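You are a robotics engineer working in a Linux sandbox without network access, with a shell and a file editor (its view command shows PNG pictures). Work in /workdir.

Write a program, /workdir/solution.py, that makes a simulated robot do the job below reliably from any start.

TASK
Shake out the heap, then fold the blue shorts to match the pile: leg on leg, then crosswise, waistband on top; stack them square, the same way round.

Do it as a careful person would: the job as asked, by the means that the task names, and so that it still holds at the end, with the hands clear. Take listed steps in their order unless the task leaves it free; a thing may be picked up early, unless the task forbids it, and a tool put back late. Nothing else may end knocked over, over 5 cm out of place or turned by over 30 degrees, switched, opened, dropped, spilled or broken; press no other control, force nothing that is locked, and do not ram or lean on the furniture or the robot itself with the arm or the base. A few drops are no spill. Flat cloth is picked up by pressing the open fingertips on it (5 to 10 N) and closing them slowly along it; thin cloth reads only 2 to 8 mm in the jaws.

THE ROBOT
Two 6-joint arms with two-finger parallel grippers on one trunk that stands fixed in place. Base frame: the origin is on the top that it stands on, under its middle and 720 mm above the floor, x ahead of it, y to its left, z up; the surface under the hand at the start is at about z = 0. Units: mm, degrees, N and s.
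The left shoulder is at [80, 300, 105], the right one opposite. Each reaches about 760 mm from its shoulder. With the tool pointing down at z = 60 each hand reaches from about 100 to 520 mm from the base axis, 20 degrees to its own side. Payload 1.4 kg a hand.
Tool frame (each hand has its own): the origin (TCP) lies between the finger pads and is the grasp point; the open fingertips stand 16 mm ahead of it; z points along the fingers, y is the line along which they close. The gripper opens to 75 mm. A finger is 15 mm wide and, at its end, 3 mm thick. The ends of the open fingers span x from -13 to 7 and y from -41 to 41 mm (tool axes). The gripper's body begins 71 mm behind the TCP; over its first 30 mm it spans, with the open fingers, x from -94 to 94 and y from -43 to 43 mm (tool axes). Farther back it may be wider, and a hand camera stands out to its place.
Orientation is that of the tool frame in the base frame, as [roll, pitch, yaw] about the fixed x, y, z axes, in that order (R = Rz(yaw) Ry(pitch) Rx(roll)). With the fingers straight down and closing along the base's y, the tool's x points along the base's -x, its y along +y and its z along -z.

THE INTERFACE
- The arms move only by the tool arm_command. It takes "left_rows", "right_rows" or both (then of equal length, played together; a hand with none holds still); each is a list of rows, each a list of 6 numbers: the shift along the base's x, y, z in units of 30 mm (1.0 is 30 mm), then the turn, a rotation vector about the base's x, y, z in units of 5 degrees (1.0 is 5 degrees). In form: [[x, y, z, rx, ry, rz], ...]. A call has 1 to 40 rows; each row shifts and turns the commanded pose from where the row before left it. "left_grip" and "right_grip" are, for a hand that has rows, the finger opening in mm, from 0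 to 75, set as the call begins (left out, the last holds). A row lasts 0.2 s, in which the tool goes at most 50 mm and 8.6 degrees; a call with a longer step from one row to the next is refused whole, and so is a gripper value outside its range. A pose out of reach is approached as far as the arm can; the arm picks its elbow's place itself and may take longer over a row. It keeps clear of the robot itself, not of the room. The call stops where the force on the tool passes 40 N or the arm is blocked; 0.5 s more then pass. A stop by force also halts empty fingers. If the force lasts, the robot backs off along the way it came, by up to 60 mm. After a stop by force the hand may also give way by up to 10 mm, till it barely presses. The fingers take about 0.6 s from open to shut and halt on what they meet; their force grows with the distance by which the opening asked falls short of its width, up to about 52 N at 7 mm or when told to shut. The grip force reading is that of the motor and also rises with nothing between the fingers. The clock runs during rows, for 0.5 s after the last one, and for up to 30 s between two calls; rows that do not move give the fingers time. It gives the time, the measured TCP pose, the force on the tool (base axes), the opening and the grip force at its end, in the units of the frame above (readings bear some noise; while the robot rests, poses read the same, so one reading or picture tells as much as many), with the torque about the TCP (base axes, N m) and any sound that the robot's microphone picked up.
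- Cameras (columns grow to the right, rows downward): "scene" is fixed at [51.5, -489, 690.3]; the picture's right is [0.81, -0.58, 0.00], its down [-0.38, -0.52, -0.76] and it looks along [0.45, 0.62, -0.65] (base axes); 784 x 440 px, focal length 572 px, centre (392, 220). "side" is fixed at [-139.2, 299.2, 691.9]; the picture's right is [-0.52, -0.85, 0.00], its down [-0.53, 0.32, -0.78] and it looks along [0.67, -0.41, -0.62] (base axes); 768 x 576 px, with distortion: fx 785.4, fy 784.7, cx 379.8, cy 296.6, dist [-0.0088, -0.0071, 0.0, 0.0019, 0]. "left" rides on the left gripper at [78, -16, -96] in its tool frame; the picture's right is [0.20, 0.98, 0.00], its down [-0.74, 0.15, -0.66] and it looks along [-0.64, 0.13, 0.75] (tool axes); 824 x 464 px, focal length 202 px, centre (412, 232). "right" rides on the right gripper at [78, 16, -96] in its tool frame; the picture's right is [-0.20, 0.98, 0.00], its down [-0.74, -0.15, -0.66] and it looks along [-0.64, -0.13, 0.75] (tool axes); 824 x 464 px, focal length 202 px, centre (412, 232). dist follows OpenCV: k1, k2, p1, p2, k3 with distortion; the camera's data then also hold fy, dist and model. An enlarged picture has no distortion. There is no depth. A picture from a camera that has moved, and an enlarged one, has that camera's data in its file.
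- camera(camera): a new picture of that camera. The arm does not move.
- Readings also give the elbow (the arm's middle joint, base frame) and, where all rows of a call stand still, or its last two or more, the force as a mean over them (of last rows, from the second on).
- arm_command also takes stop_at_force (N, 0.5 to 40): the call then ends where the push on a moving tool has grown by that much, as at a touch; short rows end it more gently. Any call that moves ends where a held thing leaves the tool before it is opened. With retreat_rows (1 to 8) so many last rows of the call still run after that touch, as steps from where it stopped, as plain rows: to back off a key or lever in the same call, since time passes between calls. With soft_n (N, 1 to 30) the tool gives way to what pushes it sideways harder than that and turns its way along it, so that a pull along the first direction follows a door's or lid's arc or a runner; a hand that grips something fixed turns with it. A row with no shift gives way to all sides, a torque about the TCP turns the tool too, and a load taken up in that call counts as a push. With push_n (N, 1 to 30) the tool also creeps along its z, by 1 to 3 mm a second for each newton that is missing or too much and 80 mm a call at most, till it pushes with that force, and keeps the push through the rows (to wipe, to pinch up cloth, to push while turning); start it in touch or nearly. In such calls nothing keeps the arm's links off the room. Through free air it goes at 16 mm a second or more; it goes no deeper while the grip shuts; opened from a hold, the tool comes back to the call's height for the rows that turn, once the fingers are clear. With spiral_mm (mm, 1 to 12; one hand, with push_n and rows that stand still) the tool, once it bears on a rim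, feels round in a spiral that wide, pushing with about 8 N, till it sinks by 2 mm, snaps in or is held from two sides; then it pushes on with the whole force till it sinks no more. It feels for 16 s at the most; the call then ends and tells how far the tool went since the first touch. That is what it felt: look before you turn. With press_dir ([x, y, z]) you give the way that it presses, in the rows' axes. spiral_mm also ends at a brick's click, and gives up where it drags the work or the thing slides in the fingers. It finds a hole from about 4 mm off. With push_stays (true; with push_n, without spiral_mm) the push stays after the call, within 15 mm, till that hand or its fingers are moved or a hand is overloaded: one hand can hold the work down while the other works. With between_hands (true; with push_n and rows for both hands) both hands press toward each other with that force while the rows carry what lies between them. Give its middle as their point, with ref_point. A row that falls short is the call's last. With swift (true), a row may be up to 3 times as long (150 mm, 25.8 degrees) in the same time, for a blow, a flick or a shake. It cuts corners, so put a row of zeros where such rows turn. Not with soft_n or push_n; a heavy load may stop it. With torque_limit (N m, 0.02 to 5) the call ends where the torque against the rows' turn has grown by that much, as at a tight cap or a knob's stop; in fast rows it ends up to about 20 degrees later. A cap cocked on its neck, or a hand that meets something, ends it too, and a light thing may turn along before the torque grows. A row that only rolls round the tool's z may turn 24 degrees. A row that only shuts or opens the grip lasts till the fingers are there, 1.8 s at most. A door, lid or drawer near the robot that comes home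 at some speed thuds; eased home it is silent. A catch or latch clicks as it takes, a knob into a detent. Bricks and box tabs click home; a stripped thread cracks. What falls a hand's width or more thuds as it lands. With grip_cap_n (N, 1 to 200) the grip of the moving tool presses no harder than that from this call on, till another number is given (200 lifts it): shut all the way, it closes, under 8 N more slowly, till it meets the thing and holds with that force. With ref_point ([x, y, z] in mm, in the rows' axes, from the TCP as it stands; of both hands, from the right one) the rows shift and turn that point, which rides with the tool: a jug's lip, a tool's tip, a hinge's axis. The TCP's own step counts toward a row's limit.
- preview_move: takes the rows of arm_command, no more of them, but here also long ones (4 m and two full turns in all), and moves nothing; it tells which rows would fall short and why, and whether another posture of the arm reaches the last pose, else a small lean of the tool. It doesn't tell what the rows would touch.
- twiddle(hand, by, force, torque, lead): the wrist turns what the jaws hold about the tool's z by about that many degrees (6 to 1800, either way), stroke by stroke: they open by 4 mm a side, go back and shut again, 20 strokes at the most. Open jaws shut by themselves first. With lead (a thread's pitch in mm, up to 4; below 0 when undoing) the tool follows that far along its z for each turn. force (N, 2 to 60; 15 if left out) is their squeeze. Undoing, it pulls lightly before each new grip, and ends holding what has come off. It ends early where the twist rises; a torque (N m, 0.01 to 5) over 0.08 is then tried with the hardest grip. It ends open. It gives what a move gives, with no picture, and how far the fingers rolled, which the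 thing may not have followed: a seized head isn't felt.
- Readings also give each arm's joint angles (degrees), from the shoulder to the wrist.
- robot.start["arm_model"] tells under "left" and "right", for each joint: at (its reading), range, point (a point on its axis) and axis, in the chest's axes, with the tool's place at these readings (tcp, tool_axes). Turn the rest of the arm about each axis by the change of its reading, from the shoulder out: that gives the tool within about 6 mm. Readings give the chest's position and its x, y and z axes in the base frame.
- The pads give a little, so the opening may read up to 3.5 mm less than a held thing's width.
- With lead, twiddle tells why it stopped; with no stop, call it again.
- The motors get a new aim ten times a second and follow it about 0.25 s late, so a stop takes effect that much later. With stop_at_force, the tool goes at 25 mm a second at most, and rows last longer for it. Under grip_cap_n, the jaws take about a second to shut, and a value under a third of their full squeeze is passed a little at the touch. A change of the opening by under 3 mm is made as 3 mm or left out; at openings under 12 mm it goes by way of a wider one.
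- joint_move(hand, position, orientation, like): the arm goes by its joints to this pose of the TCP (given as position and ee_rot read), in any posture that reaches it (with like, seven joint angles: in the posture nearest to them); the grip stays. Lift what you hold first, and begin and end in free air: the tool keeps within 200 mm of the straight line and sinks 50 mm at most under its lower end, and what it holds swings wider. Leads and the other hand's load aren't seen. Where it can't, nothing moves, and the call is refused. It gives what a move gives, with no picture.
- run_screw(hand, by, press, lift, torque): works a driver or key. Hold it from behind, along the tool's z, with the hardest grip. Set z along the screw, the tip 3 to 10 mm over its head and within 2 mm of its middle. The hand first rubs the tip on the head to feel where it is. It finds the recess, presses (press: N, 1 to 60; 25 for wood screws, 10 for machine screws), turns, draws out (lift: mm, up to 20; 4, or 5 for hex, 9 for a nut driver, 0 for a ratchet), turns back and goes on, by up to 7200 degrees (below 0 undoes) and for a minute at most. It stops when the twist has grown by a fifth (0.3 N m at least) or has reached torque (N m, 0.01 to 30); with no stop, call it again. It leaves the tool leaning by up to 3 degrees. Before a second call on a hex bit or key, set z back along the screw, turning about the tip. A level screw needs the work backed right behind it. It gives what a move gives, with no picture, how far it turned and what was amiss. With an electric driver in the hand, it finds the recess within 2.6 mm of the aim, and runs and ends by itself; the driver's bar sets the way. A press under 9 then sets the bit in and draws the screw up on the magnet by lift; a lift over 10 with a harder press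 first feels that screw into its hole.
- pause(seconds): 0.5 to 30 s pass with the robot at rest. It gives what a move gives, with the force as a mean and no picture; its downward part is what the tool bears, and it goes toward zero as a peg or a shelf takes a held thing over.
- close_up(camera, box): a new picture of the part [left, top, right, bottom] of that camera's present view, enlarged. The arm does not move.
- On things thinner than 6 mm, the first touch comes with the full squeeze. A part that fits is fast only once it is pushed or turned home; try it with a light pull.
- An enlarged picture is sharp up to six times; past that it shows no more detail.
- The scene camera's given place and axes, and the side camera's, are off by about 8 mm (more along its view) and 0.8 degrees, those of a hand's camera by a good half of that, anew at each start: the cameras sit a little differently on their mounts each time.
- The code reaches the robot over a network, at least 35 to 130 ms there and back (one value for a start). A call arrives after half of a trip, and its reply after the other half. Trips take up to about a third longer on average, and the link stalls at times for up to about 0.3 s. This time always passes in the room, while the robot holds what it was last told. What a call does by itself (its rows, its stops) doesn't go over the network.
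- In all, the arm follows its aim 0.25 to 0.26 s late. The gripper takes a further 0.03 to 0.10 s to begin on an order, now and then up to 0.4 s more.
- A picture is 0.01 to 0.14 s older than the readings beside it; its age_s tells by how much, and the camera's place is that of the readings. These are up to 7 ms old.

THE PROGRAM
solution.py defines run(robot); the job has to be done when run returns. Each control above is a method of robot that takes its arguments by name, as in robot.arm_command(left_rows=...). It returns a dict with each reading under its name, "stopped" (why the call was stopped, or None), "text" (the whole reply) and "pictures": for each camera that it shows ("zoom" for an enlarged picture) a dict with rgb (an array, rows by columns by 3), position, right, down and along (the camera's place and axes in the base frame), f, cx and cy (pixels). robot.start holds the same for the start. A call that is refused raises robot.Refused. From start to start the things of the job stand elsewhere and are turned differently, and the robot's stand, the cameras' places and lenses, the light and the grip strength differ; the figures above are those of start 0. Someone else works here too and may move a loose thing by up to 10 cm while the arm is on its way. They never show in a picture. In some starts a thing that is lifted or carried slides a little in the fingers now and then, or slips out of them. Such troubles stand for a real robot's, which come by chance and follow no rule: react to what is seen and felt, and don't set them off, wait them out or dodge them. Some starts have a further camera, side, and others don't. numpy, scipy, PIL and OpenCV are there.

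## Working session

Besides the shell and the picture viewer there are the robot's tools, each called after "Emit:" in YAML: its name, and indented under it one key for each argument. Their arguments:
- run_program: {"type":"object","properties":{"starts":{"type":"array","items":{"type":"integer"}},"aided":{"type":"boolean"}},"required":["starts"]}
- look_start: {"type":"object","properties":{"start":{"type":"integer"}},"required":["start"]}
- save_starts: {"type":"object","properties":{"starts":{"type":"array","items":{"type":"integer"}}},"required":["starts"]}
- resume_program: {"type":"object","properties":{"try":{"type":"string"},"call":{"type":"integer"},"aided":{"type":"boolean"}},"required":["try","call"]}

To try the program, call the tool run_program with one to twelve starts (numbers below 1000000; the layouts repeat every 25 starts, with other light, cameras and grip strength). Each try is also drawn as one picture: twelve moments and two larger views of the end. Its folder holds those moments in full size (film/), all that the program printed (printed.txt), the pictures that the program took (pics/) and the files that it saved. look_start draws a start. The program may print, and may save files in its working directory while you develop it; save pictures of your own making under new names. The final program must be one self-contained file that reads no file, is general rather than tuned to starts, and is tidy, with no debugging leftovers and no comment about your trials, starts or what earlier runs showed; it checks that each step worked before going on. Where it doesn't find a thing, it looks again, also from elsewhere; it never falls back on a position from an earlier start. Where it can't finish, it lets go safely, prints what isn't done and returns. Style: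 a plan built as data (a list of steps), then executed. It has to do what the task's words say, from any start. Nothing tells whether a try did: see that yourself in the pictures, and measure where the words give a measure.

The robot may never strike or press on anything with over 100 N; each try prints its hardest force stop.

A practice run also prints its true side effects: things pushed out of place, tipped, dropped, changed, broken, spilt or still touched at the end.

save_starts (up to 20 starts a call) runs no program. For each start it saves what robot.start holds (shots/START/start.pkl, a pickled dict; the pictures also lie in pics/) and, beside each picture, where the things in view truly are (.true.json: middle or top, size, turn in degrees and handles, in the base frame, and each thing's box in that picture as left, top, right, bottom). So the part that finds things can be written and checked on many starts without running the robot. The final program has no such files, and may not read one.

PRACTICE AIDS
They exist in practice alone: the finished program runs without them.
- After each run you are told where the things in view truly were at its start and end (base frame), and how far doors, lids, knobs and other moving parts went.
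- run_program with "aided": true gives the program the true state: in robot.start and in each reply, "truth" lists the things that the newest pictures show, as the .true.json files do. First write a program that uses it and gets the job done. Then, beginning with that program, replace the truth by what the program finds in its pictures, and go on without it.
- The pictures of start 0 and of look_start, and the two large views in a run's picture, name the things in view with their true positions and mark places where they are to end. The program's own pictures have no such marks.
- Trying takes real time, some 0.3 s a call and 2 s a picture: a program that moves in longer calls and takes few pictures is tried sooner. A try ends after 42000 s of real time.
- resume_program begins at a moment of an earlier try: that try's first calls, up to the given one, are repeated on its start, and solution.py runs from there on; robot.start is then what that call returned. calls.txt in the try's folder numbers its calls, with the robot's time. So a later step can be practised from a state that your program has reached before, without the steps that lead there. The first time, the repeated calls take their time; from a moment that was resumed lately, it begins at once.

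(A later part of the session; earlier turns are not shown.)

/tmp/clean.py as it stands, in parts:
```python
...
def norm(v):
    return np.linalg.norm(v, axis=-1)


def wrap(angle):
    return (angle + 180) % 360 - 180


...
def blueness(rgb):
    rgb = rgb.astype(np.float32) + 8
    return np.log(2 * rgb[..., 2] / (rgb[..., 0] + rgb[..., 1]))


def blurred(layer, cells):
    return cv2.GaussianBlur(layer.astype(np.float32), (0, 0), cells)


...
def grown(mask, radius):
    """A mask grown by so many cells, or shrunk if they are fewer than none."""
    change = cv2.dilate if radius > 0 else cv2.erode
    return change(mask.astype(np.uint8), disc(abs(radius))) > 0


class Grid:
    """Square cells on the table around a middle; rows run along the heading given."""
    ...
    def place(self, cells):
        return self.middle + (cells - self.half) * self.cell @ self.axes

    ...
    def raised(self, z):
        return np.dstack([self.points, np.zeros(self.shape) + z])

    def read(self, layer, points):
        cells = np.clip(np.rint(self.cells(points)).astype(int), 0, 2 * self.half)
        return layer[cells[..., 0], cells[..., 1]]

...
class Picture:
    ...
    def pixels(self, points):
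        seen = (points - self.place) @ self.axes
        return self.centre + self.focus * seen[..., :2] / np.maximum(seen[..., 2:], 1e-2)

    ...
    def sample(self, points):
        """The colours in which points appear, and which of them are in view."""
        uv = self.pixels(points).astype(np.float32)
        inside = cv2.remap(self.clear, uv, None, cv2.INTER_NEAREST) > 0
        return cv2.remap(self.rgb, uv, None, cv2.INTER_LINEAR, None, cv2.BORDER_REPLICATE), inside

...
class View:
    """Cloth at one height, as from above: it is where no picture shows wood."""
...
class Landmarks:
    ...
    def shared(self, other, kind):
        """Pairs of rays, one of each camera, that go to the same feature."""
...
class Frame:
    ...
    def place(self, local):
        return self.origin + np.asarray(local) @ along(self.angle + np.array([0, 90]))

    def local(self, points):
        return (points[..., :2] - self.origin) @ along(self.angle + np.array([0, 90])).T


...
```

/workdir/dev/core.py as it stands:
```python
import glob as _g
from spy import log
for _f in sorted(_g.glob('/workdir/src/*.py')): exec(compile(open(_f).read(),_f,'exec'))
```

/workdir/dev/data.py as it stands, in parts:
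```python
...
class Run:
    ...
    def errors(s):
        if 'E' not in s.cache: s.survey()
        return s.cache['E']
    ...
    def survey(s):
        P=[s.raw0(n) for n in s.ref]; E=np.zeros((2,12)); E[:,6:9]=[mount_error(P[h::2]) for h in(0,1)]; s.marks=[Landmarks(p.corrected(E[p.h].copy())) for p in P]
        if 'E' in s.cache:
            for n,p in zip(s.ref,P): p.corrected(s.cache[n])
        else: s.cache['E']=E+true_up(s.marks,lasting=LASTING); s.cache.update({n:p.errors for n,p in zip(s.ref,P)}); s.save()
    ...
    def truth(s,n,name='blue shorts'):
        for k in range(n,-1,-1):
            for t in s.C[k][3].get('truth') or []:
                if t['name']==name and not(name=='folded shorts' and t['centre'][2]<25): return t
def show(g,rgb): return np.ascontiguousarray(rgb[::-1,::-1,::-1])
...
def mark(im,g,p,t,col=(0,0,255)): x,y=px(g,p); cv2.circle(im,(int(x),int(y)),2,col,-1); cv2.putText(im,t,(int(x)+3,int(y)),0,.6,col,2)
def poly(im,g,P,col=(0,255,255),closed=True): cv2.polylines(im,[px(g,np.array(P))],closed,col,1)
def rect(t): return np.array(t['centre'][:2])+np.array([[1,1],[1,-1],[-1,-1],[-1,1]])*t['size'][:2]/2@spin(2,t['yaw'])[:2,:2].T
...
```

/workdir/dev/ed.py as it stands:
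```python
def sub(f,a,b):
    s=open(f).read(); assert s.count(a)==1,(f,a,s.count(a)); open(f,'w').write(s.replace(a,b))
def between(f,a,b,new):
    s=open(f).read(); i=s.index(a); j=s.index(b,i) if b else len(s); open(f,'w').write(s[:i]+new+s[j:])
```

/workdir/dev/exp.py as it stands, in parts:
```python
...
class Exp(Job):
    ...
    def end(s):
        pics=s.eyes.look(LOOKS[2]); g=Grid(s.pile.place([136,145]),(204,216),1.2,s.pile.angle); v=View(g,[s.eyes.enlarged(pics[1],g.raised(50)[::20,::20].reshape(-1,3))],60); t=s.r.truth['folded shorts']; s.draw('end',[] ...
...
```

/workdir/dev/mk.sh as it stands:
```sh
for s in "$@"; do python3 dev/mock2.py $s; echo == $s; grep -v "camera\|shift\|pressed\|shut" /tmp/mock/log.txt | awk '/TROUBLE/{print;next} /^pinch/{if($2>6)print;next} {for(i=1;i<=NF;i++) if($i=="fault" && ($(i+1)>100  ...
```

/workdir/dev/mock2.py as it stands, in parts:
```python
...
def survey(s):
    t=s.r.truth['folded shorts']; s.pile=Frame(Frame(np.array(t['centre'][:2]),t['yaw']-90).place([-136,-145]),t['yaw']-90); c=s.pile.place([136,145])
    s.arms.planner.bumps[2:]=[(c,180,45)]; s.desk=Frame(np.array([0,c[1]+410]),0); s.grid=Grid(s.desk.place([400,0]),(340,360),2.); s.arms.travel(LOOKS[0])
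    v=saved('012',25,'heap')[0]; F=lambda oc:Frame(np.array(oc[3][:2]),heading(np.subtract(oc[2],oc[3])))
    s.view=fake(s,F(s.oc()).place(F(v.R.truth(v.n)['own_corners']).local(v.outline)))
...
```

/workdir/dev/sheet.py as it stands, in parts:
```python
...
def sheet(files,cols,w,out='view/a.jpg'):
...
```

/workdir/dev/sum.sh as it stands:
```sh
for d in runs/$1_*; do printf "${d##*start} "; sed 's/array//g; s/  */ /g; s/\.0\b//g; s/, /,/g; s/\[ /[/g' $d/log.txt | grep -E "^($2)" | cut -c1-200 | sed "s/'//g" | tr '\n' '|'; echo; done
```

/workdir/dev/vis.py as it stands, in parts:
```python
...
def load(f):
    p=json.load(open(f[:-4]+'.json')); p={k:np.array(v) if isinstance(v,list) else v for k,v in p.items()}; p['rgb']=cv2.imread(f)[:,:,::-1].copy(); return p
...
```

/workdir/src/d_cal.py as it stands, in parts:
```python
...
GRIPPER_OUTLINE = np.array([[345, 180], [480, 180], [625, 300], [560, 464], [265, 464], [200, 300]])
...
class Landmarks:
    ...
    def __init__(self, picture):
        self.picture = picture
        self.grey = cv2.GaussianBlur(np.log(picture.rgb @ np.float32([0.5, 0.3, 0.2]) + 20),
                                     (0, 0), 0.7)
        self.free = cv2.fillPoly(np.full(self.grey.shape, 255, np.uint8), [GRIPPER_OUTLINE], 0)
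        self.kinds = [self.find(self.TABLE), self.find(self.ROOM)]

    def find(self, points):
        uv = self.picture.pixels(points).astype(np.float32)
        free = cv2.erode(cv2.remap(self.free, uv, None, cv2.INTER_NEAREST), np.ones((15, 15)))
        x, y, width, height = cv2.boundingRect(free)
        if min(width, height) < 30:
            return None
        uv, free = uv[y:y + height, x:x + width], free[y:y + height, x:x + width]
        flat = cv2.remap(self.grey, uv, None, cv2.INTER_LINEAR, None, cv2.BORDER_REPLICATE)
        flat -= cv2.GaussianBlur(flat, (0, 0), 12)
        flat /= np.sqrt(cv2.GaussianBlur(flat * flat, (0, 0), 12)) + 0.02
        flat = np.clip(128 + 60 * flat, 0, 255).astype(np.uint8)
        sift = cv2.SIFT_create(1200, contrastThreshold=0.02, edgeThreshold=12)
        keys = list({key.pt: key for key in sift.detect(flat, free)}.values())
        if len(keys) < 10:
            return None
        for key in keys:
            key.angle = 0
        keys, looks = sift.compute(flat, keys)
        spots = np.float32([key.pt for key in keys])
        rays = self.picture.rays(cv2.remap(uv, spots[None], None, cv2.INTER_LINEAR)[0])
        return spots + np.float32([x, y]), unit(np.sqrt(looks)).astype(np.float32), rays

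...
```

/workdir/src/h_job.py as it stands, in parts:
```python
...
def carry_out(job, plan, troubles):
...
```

View /workdir/view/a.jpg

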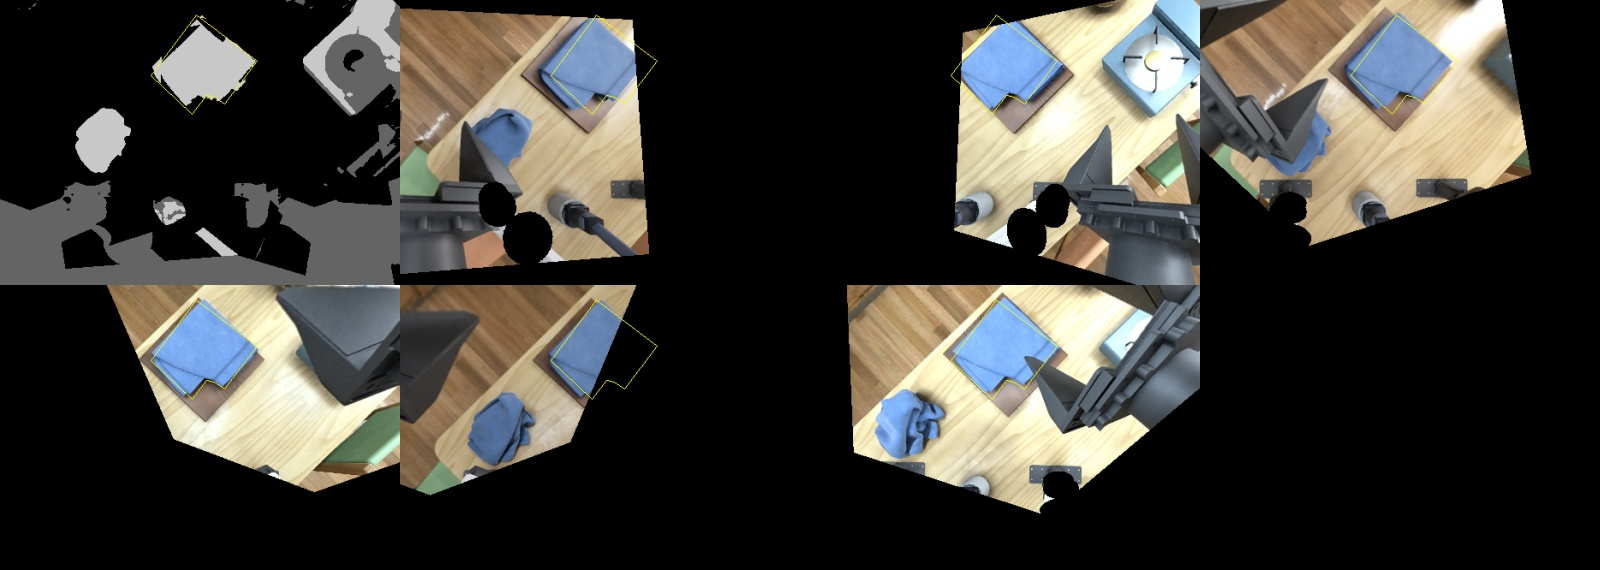

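```bash
cd /workdir; cat > /tmp/c.py <<'E'
import sys; sys.path.insert(0,'/workdir/dev')
from data import *; from sheet import *
for run,s in (('033',263),('033',272),('030',250),('030',251)):
    R=Run(run,s); R.survey(); M=R.marks; print(s,R.errors())
    for i in range(6):
        row=[]
        for j in range(i+1,6):
            r=M[i].shared(M[j],0); H=[]
            for k,m in enumerate((M[i],M[j])):
                d=r[:,k]@m.picture.axes.T; H.append(m.picture.place[:2]-d[:,:2]*m.picture.place[2]/d[:,2:])
            e=norm(H[0]-H[1]); row.append(f'{i}{j}:{(e<4).sum()}/{len(e)}')
        print(*row,end=' ')
    print()
R=Run('033',263); R.survey(); g=Grid((400,-50),(330,420),1.6)
ims=[]
for m in R.marks:
    p=m.picture; c,ok=p.sample(g.raised(0)); im=show(g,c*ok[...,None]); t=R.truth(7,'folded shorts'); P=rect(t); poly(im,g,p.place[:2]+(P-p.place[:2])*p.place[2]/(p.place[2]-42)); print(p.place)
    for i,q in enumerate(R.truth(7)['own_corners']): mark(im,g,np.array(q),str(i))
    ims.append(im)
sheet(ims,3,520)
E
python3 /tmp/c.py
```

```text
263 [[ 0.2  0.1  0.   3.1 -0.4 -1.6 -2.6 -1.7  0.5 -0.2 -0.1  0.1]
 [-0.5 -0.1 -0.1 -0.2  1.  -0.3  2.   0.4 -7.4 -0.2 -0.1 -0.1]]
01:3/23 02:33/80 03:0/28 04:0/28 05:11/30 12:8/54 13:2/32 14:0/15 15:17/40 23:0/43 24:1/28 25:9/36 34:1/35 35:4/34 45:0/25  
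272 [[ 0.3  0.1  0.1  1.2  0.8 -7.6 -6.4 -3.5  1.2  0.1  0.  -0. ]
 [ 0.   0.1  0.   0.7 -0.2 -4.9 -2.   0.7  0.8 -0.1 -0.1 -0.1]]
01:4/10 02:13/45 03:2/10 04:10/20 05:13/28 12:3/12 13:2/9 14:5/5 15:13/29 23:2/10 24:5/12 25:8/22 34:13/23 35:7/13 45:14/26  
250 [[ 0.   0.  -0.  -0.3  0.2  1.2  0.7 -2.9  0.2  0.  -0.2  0.1]
 [-0.4  0.1  0.1  2.  -0.3  0.3 -4.6  1.8 -0.8 -0.2  0.1 -0. ]]
01:10/21 02:24/48 03:4/12 04:4/19 05:16/41 12:19/49 13:12/46 14:1/6 15:23/47 23:6/57 24:2/19 25:34/44 34:8/39 35:13/32 45:9/29  
251 [[-0.1  0.  -0.  -2.3  0.1  0.6  2.9  1.  -1.5 -0.  -0.   0. ]
 [-0.1  0.   0.  -1.  -0.1 -2.7  3.2  1.9 -0.8 -0.2 -0.1 -0. ]]
01:5/11 02:23/54 03:0/5 04:5/16 05:10/20 12:8/19 13:6/20 14:4/12 15:18/44 23:2/22 24:2/11 25:16/29 34:8/27 35:10/26 45:9/30  
[286.4 463.8 437.4]
[ 269.  -489.5  471.3]
[377.7 311.2 510.2]
[ 141.7 -131.2  536.9]
[160.1 136.3 534.6]
[ 348.  -299.1  523.3]
```

View /workdir/view/a.jpg

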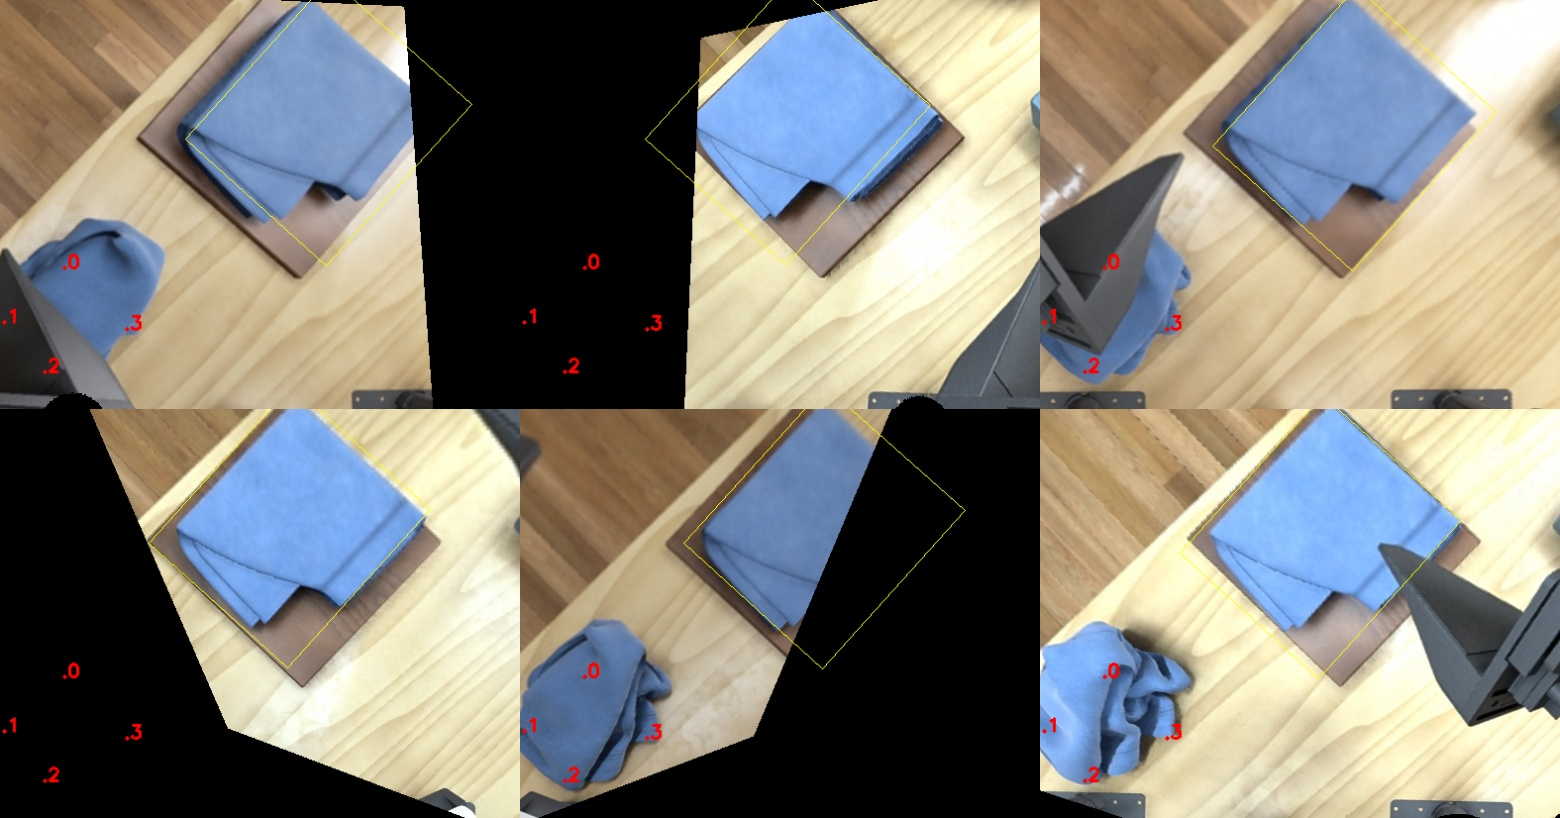

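```bash
cd /workdir; nproc; cat > dev/calcmp.py <<'E'
import sys; sys.path.insert(0,'/workdir/dev')
import os; os.environ['OMP_NUM_THREADS']=os.environ['OPENBLAS_NUM_THREADS']='1'
from data import *; from multiprocessing import Pool
def one(d):
    cv2.setNumThreads(1)
    run,s=os.path.basename(d).split('_start'); R=Run(run,int(s)); R.cache={}; R.save=lambda:0; R.ref=R.ref[:6]; R.survey(); P=[m.picture for m in R.marks]
    v=View(Grid((250,-100),(500,700),3.),P,40); f,o=fit(v,FOLDED); t=R.truth(9,'folded shorts'); T=Frame(np.array(t['centre'][:2]),t['yaw']-90)
    return [int(s),*T.local(f.place(MIDDLE)),wrap(f.angle-T.angle),o*100]
if __name__=='__main__':
    D=sorted(glob.glob('runs/02[5-7]_start*')+glob.glob('runs/030_start*'))+['runs/033_start263']
    D=[d for d in D if os.path.exists(d+'/v00_heap.jpg') or '033' in d]
    A=np.array(Pool(os.cpu_count()).map(one,D)); print(len(A),'mean',A[:-1,1:].mean(0),'sd',A[:-1,1:].std(0).round(2).tolist(),'min',A[:-1,1:].min(0),'max',A[:-1,1:].max(0),'l13',A[-1])
E
time python3 dev/calcmp.py
python3 - <<'E'
import sys; sys.path.insert(0,'dev')
from ed import *
f='src/d_cal.py'
between(f,'        self.free = cv2.fillPoly','        x, y, width, height','''        free = cv2.fillPoly(np.ones(self.grey.shape, np.uint8), [GRIPPER_OUTLINE], 0)
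        cloth = grown(blurred(blueness(picture.rgb), 2) - picture.wood_blue > 0.43, 2)
        self.kinds = [self.find(self.TABLE, free & ~cloth), self.find(self.ROOM, free)]

    def find(self, points, free):
        uv = self.picture.pixels(points).astype(np.float32)
        free = cv2.erode(cv2.remap(free, uv, None, cv2.INTER_NEAREST), np.ones((15, 15)))
''')
E
python3 dev/calcmp.py
```

```text
2
25 mean [ 2.5 -0.2 -0.7 96.1] sd [1.37, 3.76, 0.48, 0.98] min [-0.5 -9.1 -2.2 93.7] max [ 5.9  6.9  0.  97.2] l13 [263.   -9.2   3.1   5.2  80.7]
25 mean [ 2.5 -0.3 -0.7 96.1] sd [1.37, 3.72, 0.48, 0.98] min [-0.5 -9.1 -2.2 93.5] max [ 5.8  6.9  0.  97.1] l13 [263.    1.5  -7.7  -1.   94.2]
real	0m27.648s
user	0m47.636s
sys	0m5.708s
```

```bash
cd /workdir; python3 - <<'E'
import sys; sys.path.insert(0,'dev')
from ed import *
sub('dev/mock2.py','np.array([0,c[1]+410])','np.array([0,np.clip(c[1]+410,-40,175)])')
E
cat > solution.py <<'E'
import sys; sys.path.insert(0,'/workdir/dev')
from exp import *
def run(robot):
    j=Exp(robot)
    carry_out(j,PLAN,(Trouble,robot.Refused))
    if 'placed' in open('log.txt').read(): j.end()
E
cp solution.py dev/wrapper.py
for s in 275 280 288; do sh dev/mk.sh $s; grep placed /tmp/mock/log.txt; done; python3 - <<'E'
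import json,glob
for s in range(25):
    T={}
    for f in glob.glob(f'/workdir/shots/{s}/pics/*.true.json'):
        for t in (lambda j:j if isinstance(j,list) else j.get('things'))(json.load(open(f))):
            if not(t['name']=='folded shorts' and t['centre'][2]<25): T[t['name']]=t
    p,h=T.get('folded shorts'),T.get('blue shorts')
    print(s,p and (p['centre'][:2],p['yaw']-90),h and h.get('centre',h.get('top'))[:2],end=' | ')
E
```

```text
The shorts lie folded on the pile.
== 275
pinch 11.6 [[-31.0, 36.0, 84.0, 37.0, -11.0, -24.0], [65.0, 22.0, 106.0, 35.0, 28.0, 56.0]] {0: (array([485.,  69.,   0.]), 0, -4), 1: (array([277.,  42.,   0.]), 0, 5)}
placed 10 [[215.0, 235.0], [224.0, 24.0]] [66. 66.]
The shorts lie folded on the pile.
== 280
pinch 6.2 [[-55.0, -16.0, 145.0, 33.0, -21.0, -49.0], [52.0, 66.0, 30.0, 60.0, 21.0, 39.0]] {0: (array([220., 135.,   0.]), 0, -3), 1: (array([453., 134.,   0.]), 0, 8)}
pinch 11.2 [[-26.0, 46.0, 64.0, 58.0, -5.0, -25.0], [69.0, 25.0, 102.0, 34.0, 34.0, 60.0]] {0: (array([485.,  92.,   0.]), 0, 0), 1: (array([277.,  65.,   0.]), 0, 3)}
placed 10 [[215.0, 234.0], [224.0, 24.0]] [66. 66.]
The shorts lie folded on the pile.
== 288
pinch 89.0 [[-3.0, 17.0, 132.0, 71.0, 11.0, -15.0], [75.0, 27.0, 103.0, 11.0, 7.0, -3.0]] {1: (array([209., 170.,   0.]), 44, 75)}
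#10 t=17.8 real=1 cpu=0.35 12 {'swift': True, 'right_grip': 50.0} L[150. 250.  24.]  w4/50 R[191. 147.  65.]  w50.0/50 n[192 292   1]  fault 3.3 jump 29 q [[-13, 20, 129, 72, 6, -15], [77, 14, 117, -1, 10, 0]]
pinch 7.5 [[-45.0, -23.0, 149.0, 35.0, -16.0, -39.0], [55.0, 68.0, 30.0, 51.0, 24.0, 34.0]] {0: (array([220., 174.,   0.]), 0, -3), 1: (array([453., 175.,   0.]), 0, 14)}
#65 t=128.2 real=5 cpu=0.29 27 {'swift': True} L[209. 334.  30.]  w4/50 R[281. -37.  27.]  w4/50 n[178 174   0]  fault 0.0 jump 34 q [[-2, -28, 147, 52, -1, 53], [53, -3, 137, 18, 21, 103]]
pinch 9.9 [[-22.0, 38.0, 78.0, 48.0, -6.0, -20.0], [71.0, 33.0, 91.0, 39.0, 36.0, 62.0]] {0: (array([485., 133.,   0.]), 0, -1), 1: (array([277., 106.,   0.]), 0, 4)}
placed 10 [[215.0, 231.0], [224.0, 23.0]] [66. 66.]
0 ([438.0, -299.0], 3.0) [412.0, 127.0] | 1 ([329.0, -240.0], 2.0) [326.0, 227.0] | 2 ([357.0, -284.0], 0.0) [334.0, 230.0] | 3 ([391.0, -302.0], -3.0) [431.0, 189.0] | 4 ([433.0, -359.0], -1.0) [409.0, 94.0] | 5 ([404.0, -276.0], 3.0) [441.0, 187.0] | 6 ([441.0, -354.0], 7.0) [399.0, 113.0] | 7 ([338.0, -361.0], 4.0) [342.0, 94.0] | 8 ([443.0, -360.0], 5.0) [417.0, 89.0] | 9 ([449.0, -299.0], 1.0) [402.0, 141.0] | 10 ([450.0, -295.0], 3.0) [437.0, 148.0] | 11 ([388.0, -271.0], 4.0) [462.0, 167.0] | 12 ([447.0, -342.0], 4.0) [421.0, 96.0] | 13 ([510.0, -101.0], 48.0) [255.0, 246.0] | 14 ([346.0, -314.0], 2.0) [396.0, 134.0] | 15 ([334.0, -343.0], 2.0) [388.0, 185.0] | 16 ([394.0, -256.0], 5.0) [384.0, 216.0] | 17 ([387.0, -245.0], -2.0) [395.0, 225.0] | 18 ([349.0, -272.0], 4.0) [425.0, 208.0] | 19 ([338.0, -340.0], -3.0) [337.0, 128.0] | 20 ([394.0, -249.0], -1.0) [472.0, 200.0] | 21 ([300.0, -274.0], 1.0) [369.0, 210.0] | 22 None [293.0, -215.0] | 23 ([439.0, -284.0], 0.0) [423.0, 211.0] | 24 ([383.0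, -287.0], 0.0) [443.0, 165.0] | 
```

Emit:
run_program:
  starts: [276,282,283,287,288,289,290,292,294,295,296,298]
  aided: true

```text
start 276: the program ran to its end; ended at 278 s after 162 calls; force stops 0; side effects: none; picture: runs/034_start276/film.png
truly, at the start (base frame, mm): blue shorts middle [326.0, 227.0, 34.0], its own corners (two of the hem, then the upper outer ends) [[363.0, 198.0, 1.0], [409.0, 320.0, 1.0], [314.0, 362.0, 5.0], [229.0, 239.0, 2.0]], the middle of its top edge [339.0, 304.0, 1.0], 18% lying open; folded shorts middle [329.0, -240.0, 34.0], turned 92.0 degrees; folded shorts middle [348.0, -238.0, 18.0], turned 90.0 degrees; clothes board middle [333.0, -244.0, 5.0], turned 91.0 degrees; clay pot middle [350.0, -680.0, 43.0], turned 90.0 degrees
truly, at the end (base frame, mm): blue shorts middle [365.0, -259.0, 61.0], its own corners (two of the hem, then the upper outer ends) [[307.0, -132.0, 44.0], [441.0, -117.0, 41.0], [193.0, -227.0, 59.0], [249.0, -207.0, 72.0]], the middle of its top edge [227.0, -372.0, 53.0], 26% lying open; clay pot middle [350.0, -680.0, 43.0], turned 90.0 degrees; folded shorts middle [329.0, -240.0, 34.0], turned 92.0 degrees; folded shorts middle [348.0, -238.0, 18.0], turned 90.0 degrees; table gas stove middle [-20.0, -620.0, 50.0], turned -90.0 degrees; clothes board middle [333.0, -244.0, 5.0], turned 91.0 degrees
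Could not fold leg on leg: the cloth is out of reach.
Could not fold leg on leg: the cloth is out of reach.
Could not have the stack square: an edge of the shorts lies 27 mm from the pile's.
Not done: have the stack square.

start 282: the program ran to its end; ended at 208 s after 120 calls; force stops 0; side effects: none; picture: runs/034_start282/film.png
truly, at the start (base frame, mm): blue shorts middle [342.0, 94.0, 34.0], its own corners (two of the hem, then the upper outer ends) [[389.0, 92.0, 1.0], [355.0, 218.0, 1.0], [253.0, 197.0, 5.0], [256.0, 47.0, 2.0]], the middle of its top edge [308.0, 164.0, 1.0], 18% lying open; folded shorts middle [338.0, -361.0, 34.0], turned 94.0 degrees; folded shorts middle [357.0, -360.0, 18.0], turned 91.0 degrees; clothes board middle [342.0, -365.0, 5.0], turned 92.0 degrees
truly, at the end (base frame, mm): blue shorts middle [348.0, -378.0, 54.0], its own corners (two of the hem, then the upper outer ends) [[262.0, -230.0, 40.0], [339.0, -292.0, 44.0], [205.0, -348.0, 76.0], [217.0, -317.0, 55.0]], the middle of its top edge [207.0, -494.0, 46.0], 29% lying open; folded shorts middle [338.0, -361.0, 34.0], turned 94.0 degrees; folded shorts middle [357.0, -360.0, 18.0], turned 91.0 degrees; clothes board middle [342.0, -365.0, 5.0], turned 92.0 degrees; clay pot middle [350.0, -780.0, 43.0], turned 90.0 degrees
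The shorts lie folded on the pile.

start 283: the program ran to its end; ended at 211 s after 136 calls; force stops 0; side effects: none; picture: runs/034_start283/film.png
truly, at the start (base frame, mm): blue shorts middle [417.0, 89.0, 34.0], its own corners (two of the hem, then the upper outer ends) [[463.0, 81.0, 1.0], [446.0, 210.0, 1.0], [342.0, 202.0, 5.0], [325.0, 53.0, 2.0]], the middle of its top edge [391.0, 163.0, 1.0], 18% lying open; folded shorts middle [443.0, -360.0, 34.0], turned 95.0 degrees; folded shorts middle [462.0, -360.0, 18.0], turned 93.0 degrees; clothes board middle [448.0, -363.0, 5.0], turned 94.0 degrees
truly, at the end (base frame, mm): blue shorts middle [452.0, -375.0, 55.0], its own corners (two of the hem, then the upper outer ends) [[385.0, -208.0, 42.0], [415.0, -231.0, 43.0], [304.0, -370.0, 80.0], [331.0, -328.0, 47.0]], the middle of its top edge [309.0, -492.0, 43.0], 29% lying open; folded shorts middle [443.0, -360.0, 34.0], turned 95.0 degrees; folded shorts middle [462.0, -360.0, 18.0], turned 93.0 degrees; table gas stove middle [80.0, -720.0, 50.0], turned -90.0 degrees; clothes board middle [448.0, -363.0, 5.0], turned 94.0 degrees; clay pot middle [450.0, -780.0, 43.0], turned 90.0 degrees
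The shorts lie folded on the pile.

start 287: the program ran to its end; ended at 224 s after 141 calls; force stops 0; side effects: none; picture: runs/034_start287/film.png
truly, at the start (base frame, mm): blue shorts middle [421.0, 96.0, 34.0], its own corners (two of the hem, then the upper outer ends) [[467.0, 92.0, 1.0], [442.0, 219.0, 1.0], [338.0, 205.0, 5.0], [332.0, 55.0, 2.0]], the middle of its top edge [391.0, 168.0, 1.0], 18% lying open; folded shorts middle [447.0, -342.0, 34.0], turned 94.0 degrees; folded shorts middle [465.0, -340.0, 18.0], turned 91.0 degrees; clothes board middle [451.0, -345.0, 5.0], turned 92.0 degrees
truly, at the end (base frame, mm): blue shorts middle [439.0, -410.0, 52.0], its own corners (two of the hem, then the upper outer ends) [[330.0, -449.0, 44.0], [384.0, -234.0, 44.0], [312.0, -314.0, 51.0], [303.0, -507.0, 42.0]], the middle of its top edge [313.0, -494.0, 59.0], 34% lying open; folded shorts middle [447.0, -342.0, 34.0], turned 94.0 degrees; folded shorts middle [465.0, -340.0, 18.0], turned 91.0 degrees; clothes board middle [451.0, -345.0, 5.0], turned 92.0 degrees; table gas stove middle [80.0, -720.0, 50.0], turned -90.0 degrees; clay pot middle [450.0, -780.0, 43.0], turned 90.0 degrees
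Could not have the stack square: an edge of the shorts lies 76 mm from the pile's.
Not done: have the stack square.

start 288: the program ran to its end; ended at 89 s after 66 calls; force stops 0; side effects: guest short pants is still touched; picture: runs/034_start288/film.png
truly, at the start (base frame, mm): blue shorts middle [255.0, 246.0, 34.0], its own corners (two of the hem, then the upper outer ends) [[297.0, 265.0, 1.0], [210.0, 362.0, 1.0], [129.0, 297.0, 5.0], [199.0, 165.0, 2.0]], the middle of its top edge [192.0, 292.0, 1.0], 18% lying open; folded shorts middle [510.0, -101.0, 34.0], turned 138.0 degrees; folded shorts middle [522.0, -87.0, 18.0], turned 136.0 degrees; clothes board middle [515.0, -100.0, 5.0], turned 137.0 degrees; table gas stove middle [566.0, -665.0, 50.0], turned -45.0 degrees
truly, at the end (base frame, mm): blue shorts middle [235.0, 230.0, 21.0], its own corners (two of the hem, then the upper outer ends) [[302.0, 253.0, 1.0], [201.0, 364.0, 1.0], [109.0, 315.0, 5.0], [184.0, 153.0, 2.0]], the middle of its top edge [175.0, 294.0, 1.0], 21% lying open; folded shorts middle [510.0, -101.0, 34.0], turned 138.0 degrees; folded shorts middle [522.0, -87.0, 18.0], turned 136.0 degrees
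truly, parts that move: table gas stove knob turns from 0 (shut) to 150 (open) degrees: 0 at the start, 0 to 0 on the way, 0 at the end
Could not shake out the heap: the cloth is out of reach.
Could not shake out the heap: the cloth is out of reach.
Could not spread the shorts by their waistband: a hand did not get to the cloth.
Could not spread the shorts by their waistband: the cloth is out of reach.
Could not spread the shorts by their waistband: the cloth is out of reach.
Could not spread the shorts by their waistband: the cloth is out of reach.
Not done: spread the shorts by their waistband; lay the legs side by side; fold leg on leg; see where the pile is; fold crosswise onto the pile; have the stack square.

start 289: the program ran to its end; ended at 220 s after 136 calls; force stops 0; side effects: none; picture: runs/034_start289/film.png
truly, at the start (base frame, mm): blue shorts middle [396.0, 134.0, 34.0], its own corners (two of the hem, then the upper outer ends) [[442.0, 141.0, 1.0], [385.0, 258.0, 1.0], [289.0, 218.0, 5.0], [320.0, 72.0, 2.0]], the middle of its top edge [348.0, 196.0, 1.0], 18% lying open; folded shorts middle [346.0, -314.0, 34.0], turned 92.0 degrees; clothes board middle [350.0, -318.0, 5.0], turned 90.0 degrees
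truly, at the end (base frame, mm): blue shorts middle [353.0, -330.0, 54.0], its own corners (two of the hem, then the upper outer ends) [[282.0, -180.0, 44.0], [318.0, -153.0, 44.0], [223.0, -284.0, 96.0], [239.0, -305.0, 43.0]], the middle of its top edge [199.0, -435.0, 56.0], 29% lying open; folded shorts middle [346.0, -314.0, 34.0], turned 92.0 degrees; folded shorts middle [365.0, -311.0, 18.0], turned 89.0 degrees; clothes board middle [350.0, -318.0, 5.0], turned 90.0 degrees; clay pot middle [350.0, -780.0, 43.0], turned 90.0 degrees
The shorts lie folded on the pile.

start 290: the program ran to its end; ended at 194 s after 117 calls; force stops 0; side effects: none; picture: runs/034_start290/film.png
truly, at the start (base frame, mm): blue shorts middle [388.0, 185.0, 34.0], its own corners (two of the hem, then the upper outer ends) [[435.0, 182.0, 1.0], [406.0, 309.0, 1.0], [304.0, 292.0, 5.0], [300.0, 142.0, 2.0]], the middle of its top edge [357.0, 257.0, 1.0], 18% lying open; folded shorts middle [334.0, -343.0, 34.0], turned 92.0 degrees; folded shorts middle [354.0, -340.0, 18.0], turned 89.0 degrees; clothes board middle [339.0, -347.0, 5.0], turned 90.0 degrees
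truly, at the end (base frame, mm): blue shorts middle [340.0, -354.0, 54.0], its own corners (two of the hem, then the upper outer ends) [[273.0, -195.0, 43.0], [322.0, -254.0, 43.0], [201.0, -324.0, 91.0], [217.0, -303.0, 58.0]], the middle of its top edge [187.0, -477.0, 50.0], 29% lying open; folded shorts middle [335.0, -343.0, 34.0], turned 92.0 degrees; folded shorts middle [354.0, -340.0, 18.0], turned 89.0 degrees; clothes board middle [339.0, -347.0, 5.0], turned 90.0 degrees; clay pot middle [350.0, -780.0, 43.0], turned 90.0 degrees
The shorts lie folded on the pile.

start 292: the program ran to its end; ended at 210 s after 125 calls; force stops 0; side effects: none; picture: runs/034_start292/film.png
truly, at the start (base frame, mm): blue shorts middle [395.0, 225.0, 34.0], its own corners (two of the hem, then the upper outer ends) [[438.0, 207.0, 1.0], [449.0, 337.0, 1.0], [346.0, 352.0, 5.0], [298.0, 210.0, 2.0]], the middle of its top edge [386.0, 302.0, 1.0], 18% lying open; folded shorts middle [387.0, -245.0, 34.0], turned 88.0 degrees; folded shorts middle [408.0, -246.0, 18.0], turned 85.0 degrees; clothes board middle [391.0, -248.0, 5.0], turned 87.0 degrees; clay pot middle [400.0, -730.0, 43.0], turned 90.0 degrees
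truly, at the end (base frame, mm): blue shorts middle [399.0, -264.0, 56.0], its own corners (two of the hem, then the upper outer ends) [[334.0, -106.0, 44.0], [375.0, -117.0, 54.0], [259.0, -214.0, 62.0], [291.0, -237.0, 45.0]], the middle of its top edge [257.0, -381.0, 57.0], 27% lying open; clay pot middle [400.0, -730.0, 43.0], turned 90.0 degrees; table gas stove middle [30.0, -670.0, 50.0], turned -90.0 degrees; folded shorts middle [388.0, -245.0, 34.0], turned 88.0 degrees; folded shorts middle [408.0, -246.0, 18.0], turned 85.0 degrees
truly, parts that move: table gas stove cartridge cover turns from 0 (shut) to 110 (open) degrees: -0 at the start, -0 to -0 on the way, -0 at the end
The shorts lie folded on the pile.

start 294: the program ran to its end; ended at 202 s after 117 calls; force stops 0; side effects: none; picture: runs/034_start294/film.png
truly, at the start (base frame, mm): blue shorts middle [337.0, 128.0, 34.0], its own corners (two of the hem, then the upper outer ends) [[374.0, 100.0, 1.0], [417.0, 223.0, 1.0], [321.0, 263.0, 5.0], [239.0, 137.0, 2.0]], the middle of its top edge [347.0, 205.0, 1.0], 18% lying open; folded shorts middle [338.0, -340.0, 34.0], turned 87.0 degrees; folded shorts middle [358.0, -343.0, 18.0], turned 84.0 degrees; clothes board middle [341.0, -344.0, 5.0], turned 86.0 degrees
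truly, at the end (base frame, mm): blue shorts middle [343.0, -355.0, 54.0], its own corners (two of the hem, then the upper outer ends) [[298.0, -171.0, 47.0], [314.0, -235.0, 44.0], [208.0, -315.0, 88.0], [227.0, -309.0, 46.0]], the middle of its top edge [188.0, -463.0, 47.0], 29% lying open; folded shorts middle [338.0, -340.0, 34.0], turned 87.0 degrees; folded shorts middle [358.0, -343.0, 18.0], turned 84.0 degrees; clothes board middle [341.0, -344.0, 5.0], turned 86.0 degrees; clay pot middle [350.0, -780.0, 43.0], turned 90.0 degrees
The shorts lie folded on the pile.

start 295: the program ran to its end; ended at 220 s after 136 calls; force stops 0; side effects: none; picture: runs/034_start295/film.png
truly, at the start (base frame, mm): blue shorts middle [472.0, 200.0, 34.0], its own corners (two of the hem, then the upper outer ends) [[517.0, 189.0, 1.0], [510.0, 319.0, 1.0], [406.0, 319.0, 5.0], [378.0, 172.0, 2.0]], the middle of its top edge [452.0, 276.0, 1.0], 18% lying open; folded shorts middle [394.0, -249.0, 34.0], turned 89.0 degrees; folded shorts middle [414.0, -249.0, 18.0], turned 87.0 degrees; clothes board middle [398.0, -253.0, 5.0], turned 88.0 degrees; clay pot middle [400.0, -730.0, 43.0], turned 90.0 degrees
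truly, at the end (base frame, mm): blue shorts middle [403.0, -264.0, 54.0], its own corners (two of the hem, then the upper outer ends) [[335.0, -104.0, 51.0], [381.0, -127.0, 43.0], [255.0, -224.0, 62.0], [260.0, -196.0, 48.0]], the middle of its top edge [252.0, -378.0, 48.0], 29% lying open; clay pot middle [400.0, -730.0, 43.0], turned 90.0 degrees; table gas stove middle [30.0, -670.0, 50.0], turned -90.0 degrees; folded shorts middle [394.0, -249.0, 34.0], turned 89.0 degrees; folded shorts middle [414.0, -249.0, 18.0], turned 87.0 degrees
truly, parts that move: table gas stove cartridge cover turns from 0 (shut) to 110 (open) degrees: -0 at the start, -0 to -0 on the way, -0 at the end
The shorts lie folded on the pile.

start 296: the program ran to its end; ended at 236 s after 137 calls; force stops 0; side effects: none; picture: runs/034_start296/film.png
truly, at the start (base frame, mm): blue shorts middle [369.0, 210.0, 34.0], its own corners (two of the hem, then the upper outer ends) [[415.0, 201.0, 1.0], [402.0, 331.0, 1.0], [298.0, 327.0, 5.0], [276.0, 178.0, 2.0]], the middle of its top edge [346.0, 285.0, 1.0], 18% lying open; folded shorts middle [300.0, -274.0, 34.0], turned 91.0 degrees; folded shorts middle [319.0, -271.0, 18.0], turned 89.0 degrees; clothes board middle [304.0, -278.0, 5.0], turned 90.0 degrees
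truly, at the end (base frame, mm): blue shorts middle [327.0, -283.0, 60.0], its own corners (two of the hem, then the upper outer ends) [[281.0, -140.0, 43.0], [391.0, -216.0, 43.0], [190.0, -249.0, 72.0], [236.0, -221.0, 44.0]], the middle of its top edge [199.0, -394.0, 45.0], 27% lying open; clay pot middle [300.0, -730.0, 43.0], turned 90.0 degrees; folded shorts middle [300.0, -274.0, 34.0], turned 91.0 degrees; folded shorts middle [319.0, -271.0, 18.0], turned 89.0 degrees; clothes board middle [304.0, -278.0, 5.0], turned 90.0 degrees
The shorts lie folded on the pile.

start 298: the program ran to its end; ended at 229 s after 137 calls; force stops 0; side effects: none; picture: runs/034_start298/film.png
truly, at the start (base frame, mm): blue shorts middle [423.0, 211.0, 34.0], its own corners (two of the hem, then the upper outer ends) [[469.0, 217.0, 1.0], [414.0, 335.0, 1.0], [318.0, 297.0, 5.0], [347.0, 150.0, 2.0]], the middle of its top edge [377.0, 274.0, 1.0], 18% lying open; folded shorts middle [439.0, -284.0, 34.0], turned 90.0 degrees; folded shorts middle [459.0, -283.0, 18.0], turned 87.0 degrees; clothes board middle [443.0, -288.0, 5.0], turned 89.0 degrees; clay pot middle [450.0, -680.0, 43.0], turned 90.0 degrees; table gas stove middle [80.0, -620.0, 50.0], turned -90.0 degrees
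truly, at the end (base frame, mm): blue shorts middle [444.0, -296.0, 54.0], its own corners (two of the hem, then the upper outer ends) [[380.0, -139.0, 55.0], [432.0, -130.0, 49.0], [310.0, -249.0, 70.0], [294.0, -232.0, 54.0]], the middle of its top edge [291.0, -416.0, 51.0], 30% lying open; table gas stove middle [80.0, -620.0, 50.0], turned -90.0 degrees; clay pot middle [450.0, -680.0, 43.0], turned 90.0 degrees; table gas stove cartridge cover middle [72.0, -740.0, 92.0], turned to -0.0 degrees (shut 0.0, open 110.0); folded shorts middle [439.0, -285.0, 34.0], turned 90.0 degrees; folded shorts middle [459.0, -283.0, 18.0], turned 87.0 degrees; clothes board middle [443.0, -288.0, 5.0], turned 89.0 degrees
truly, parts that move: table gas stove cartridge cover turns from 0 (shut) to 110 (open) degrees: -0 at the start, -0 to -0 on the way, -0 at the end
The shorts lie folded on the pile.
```

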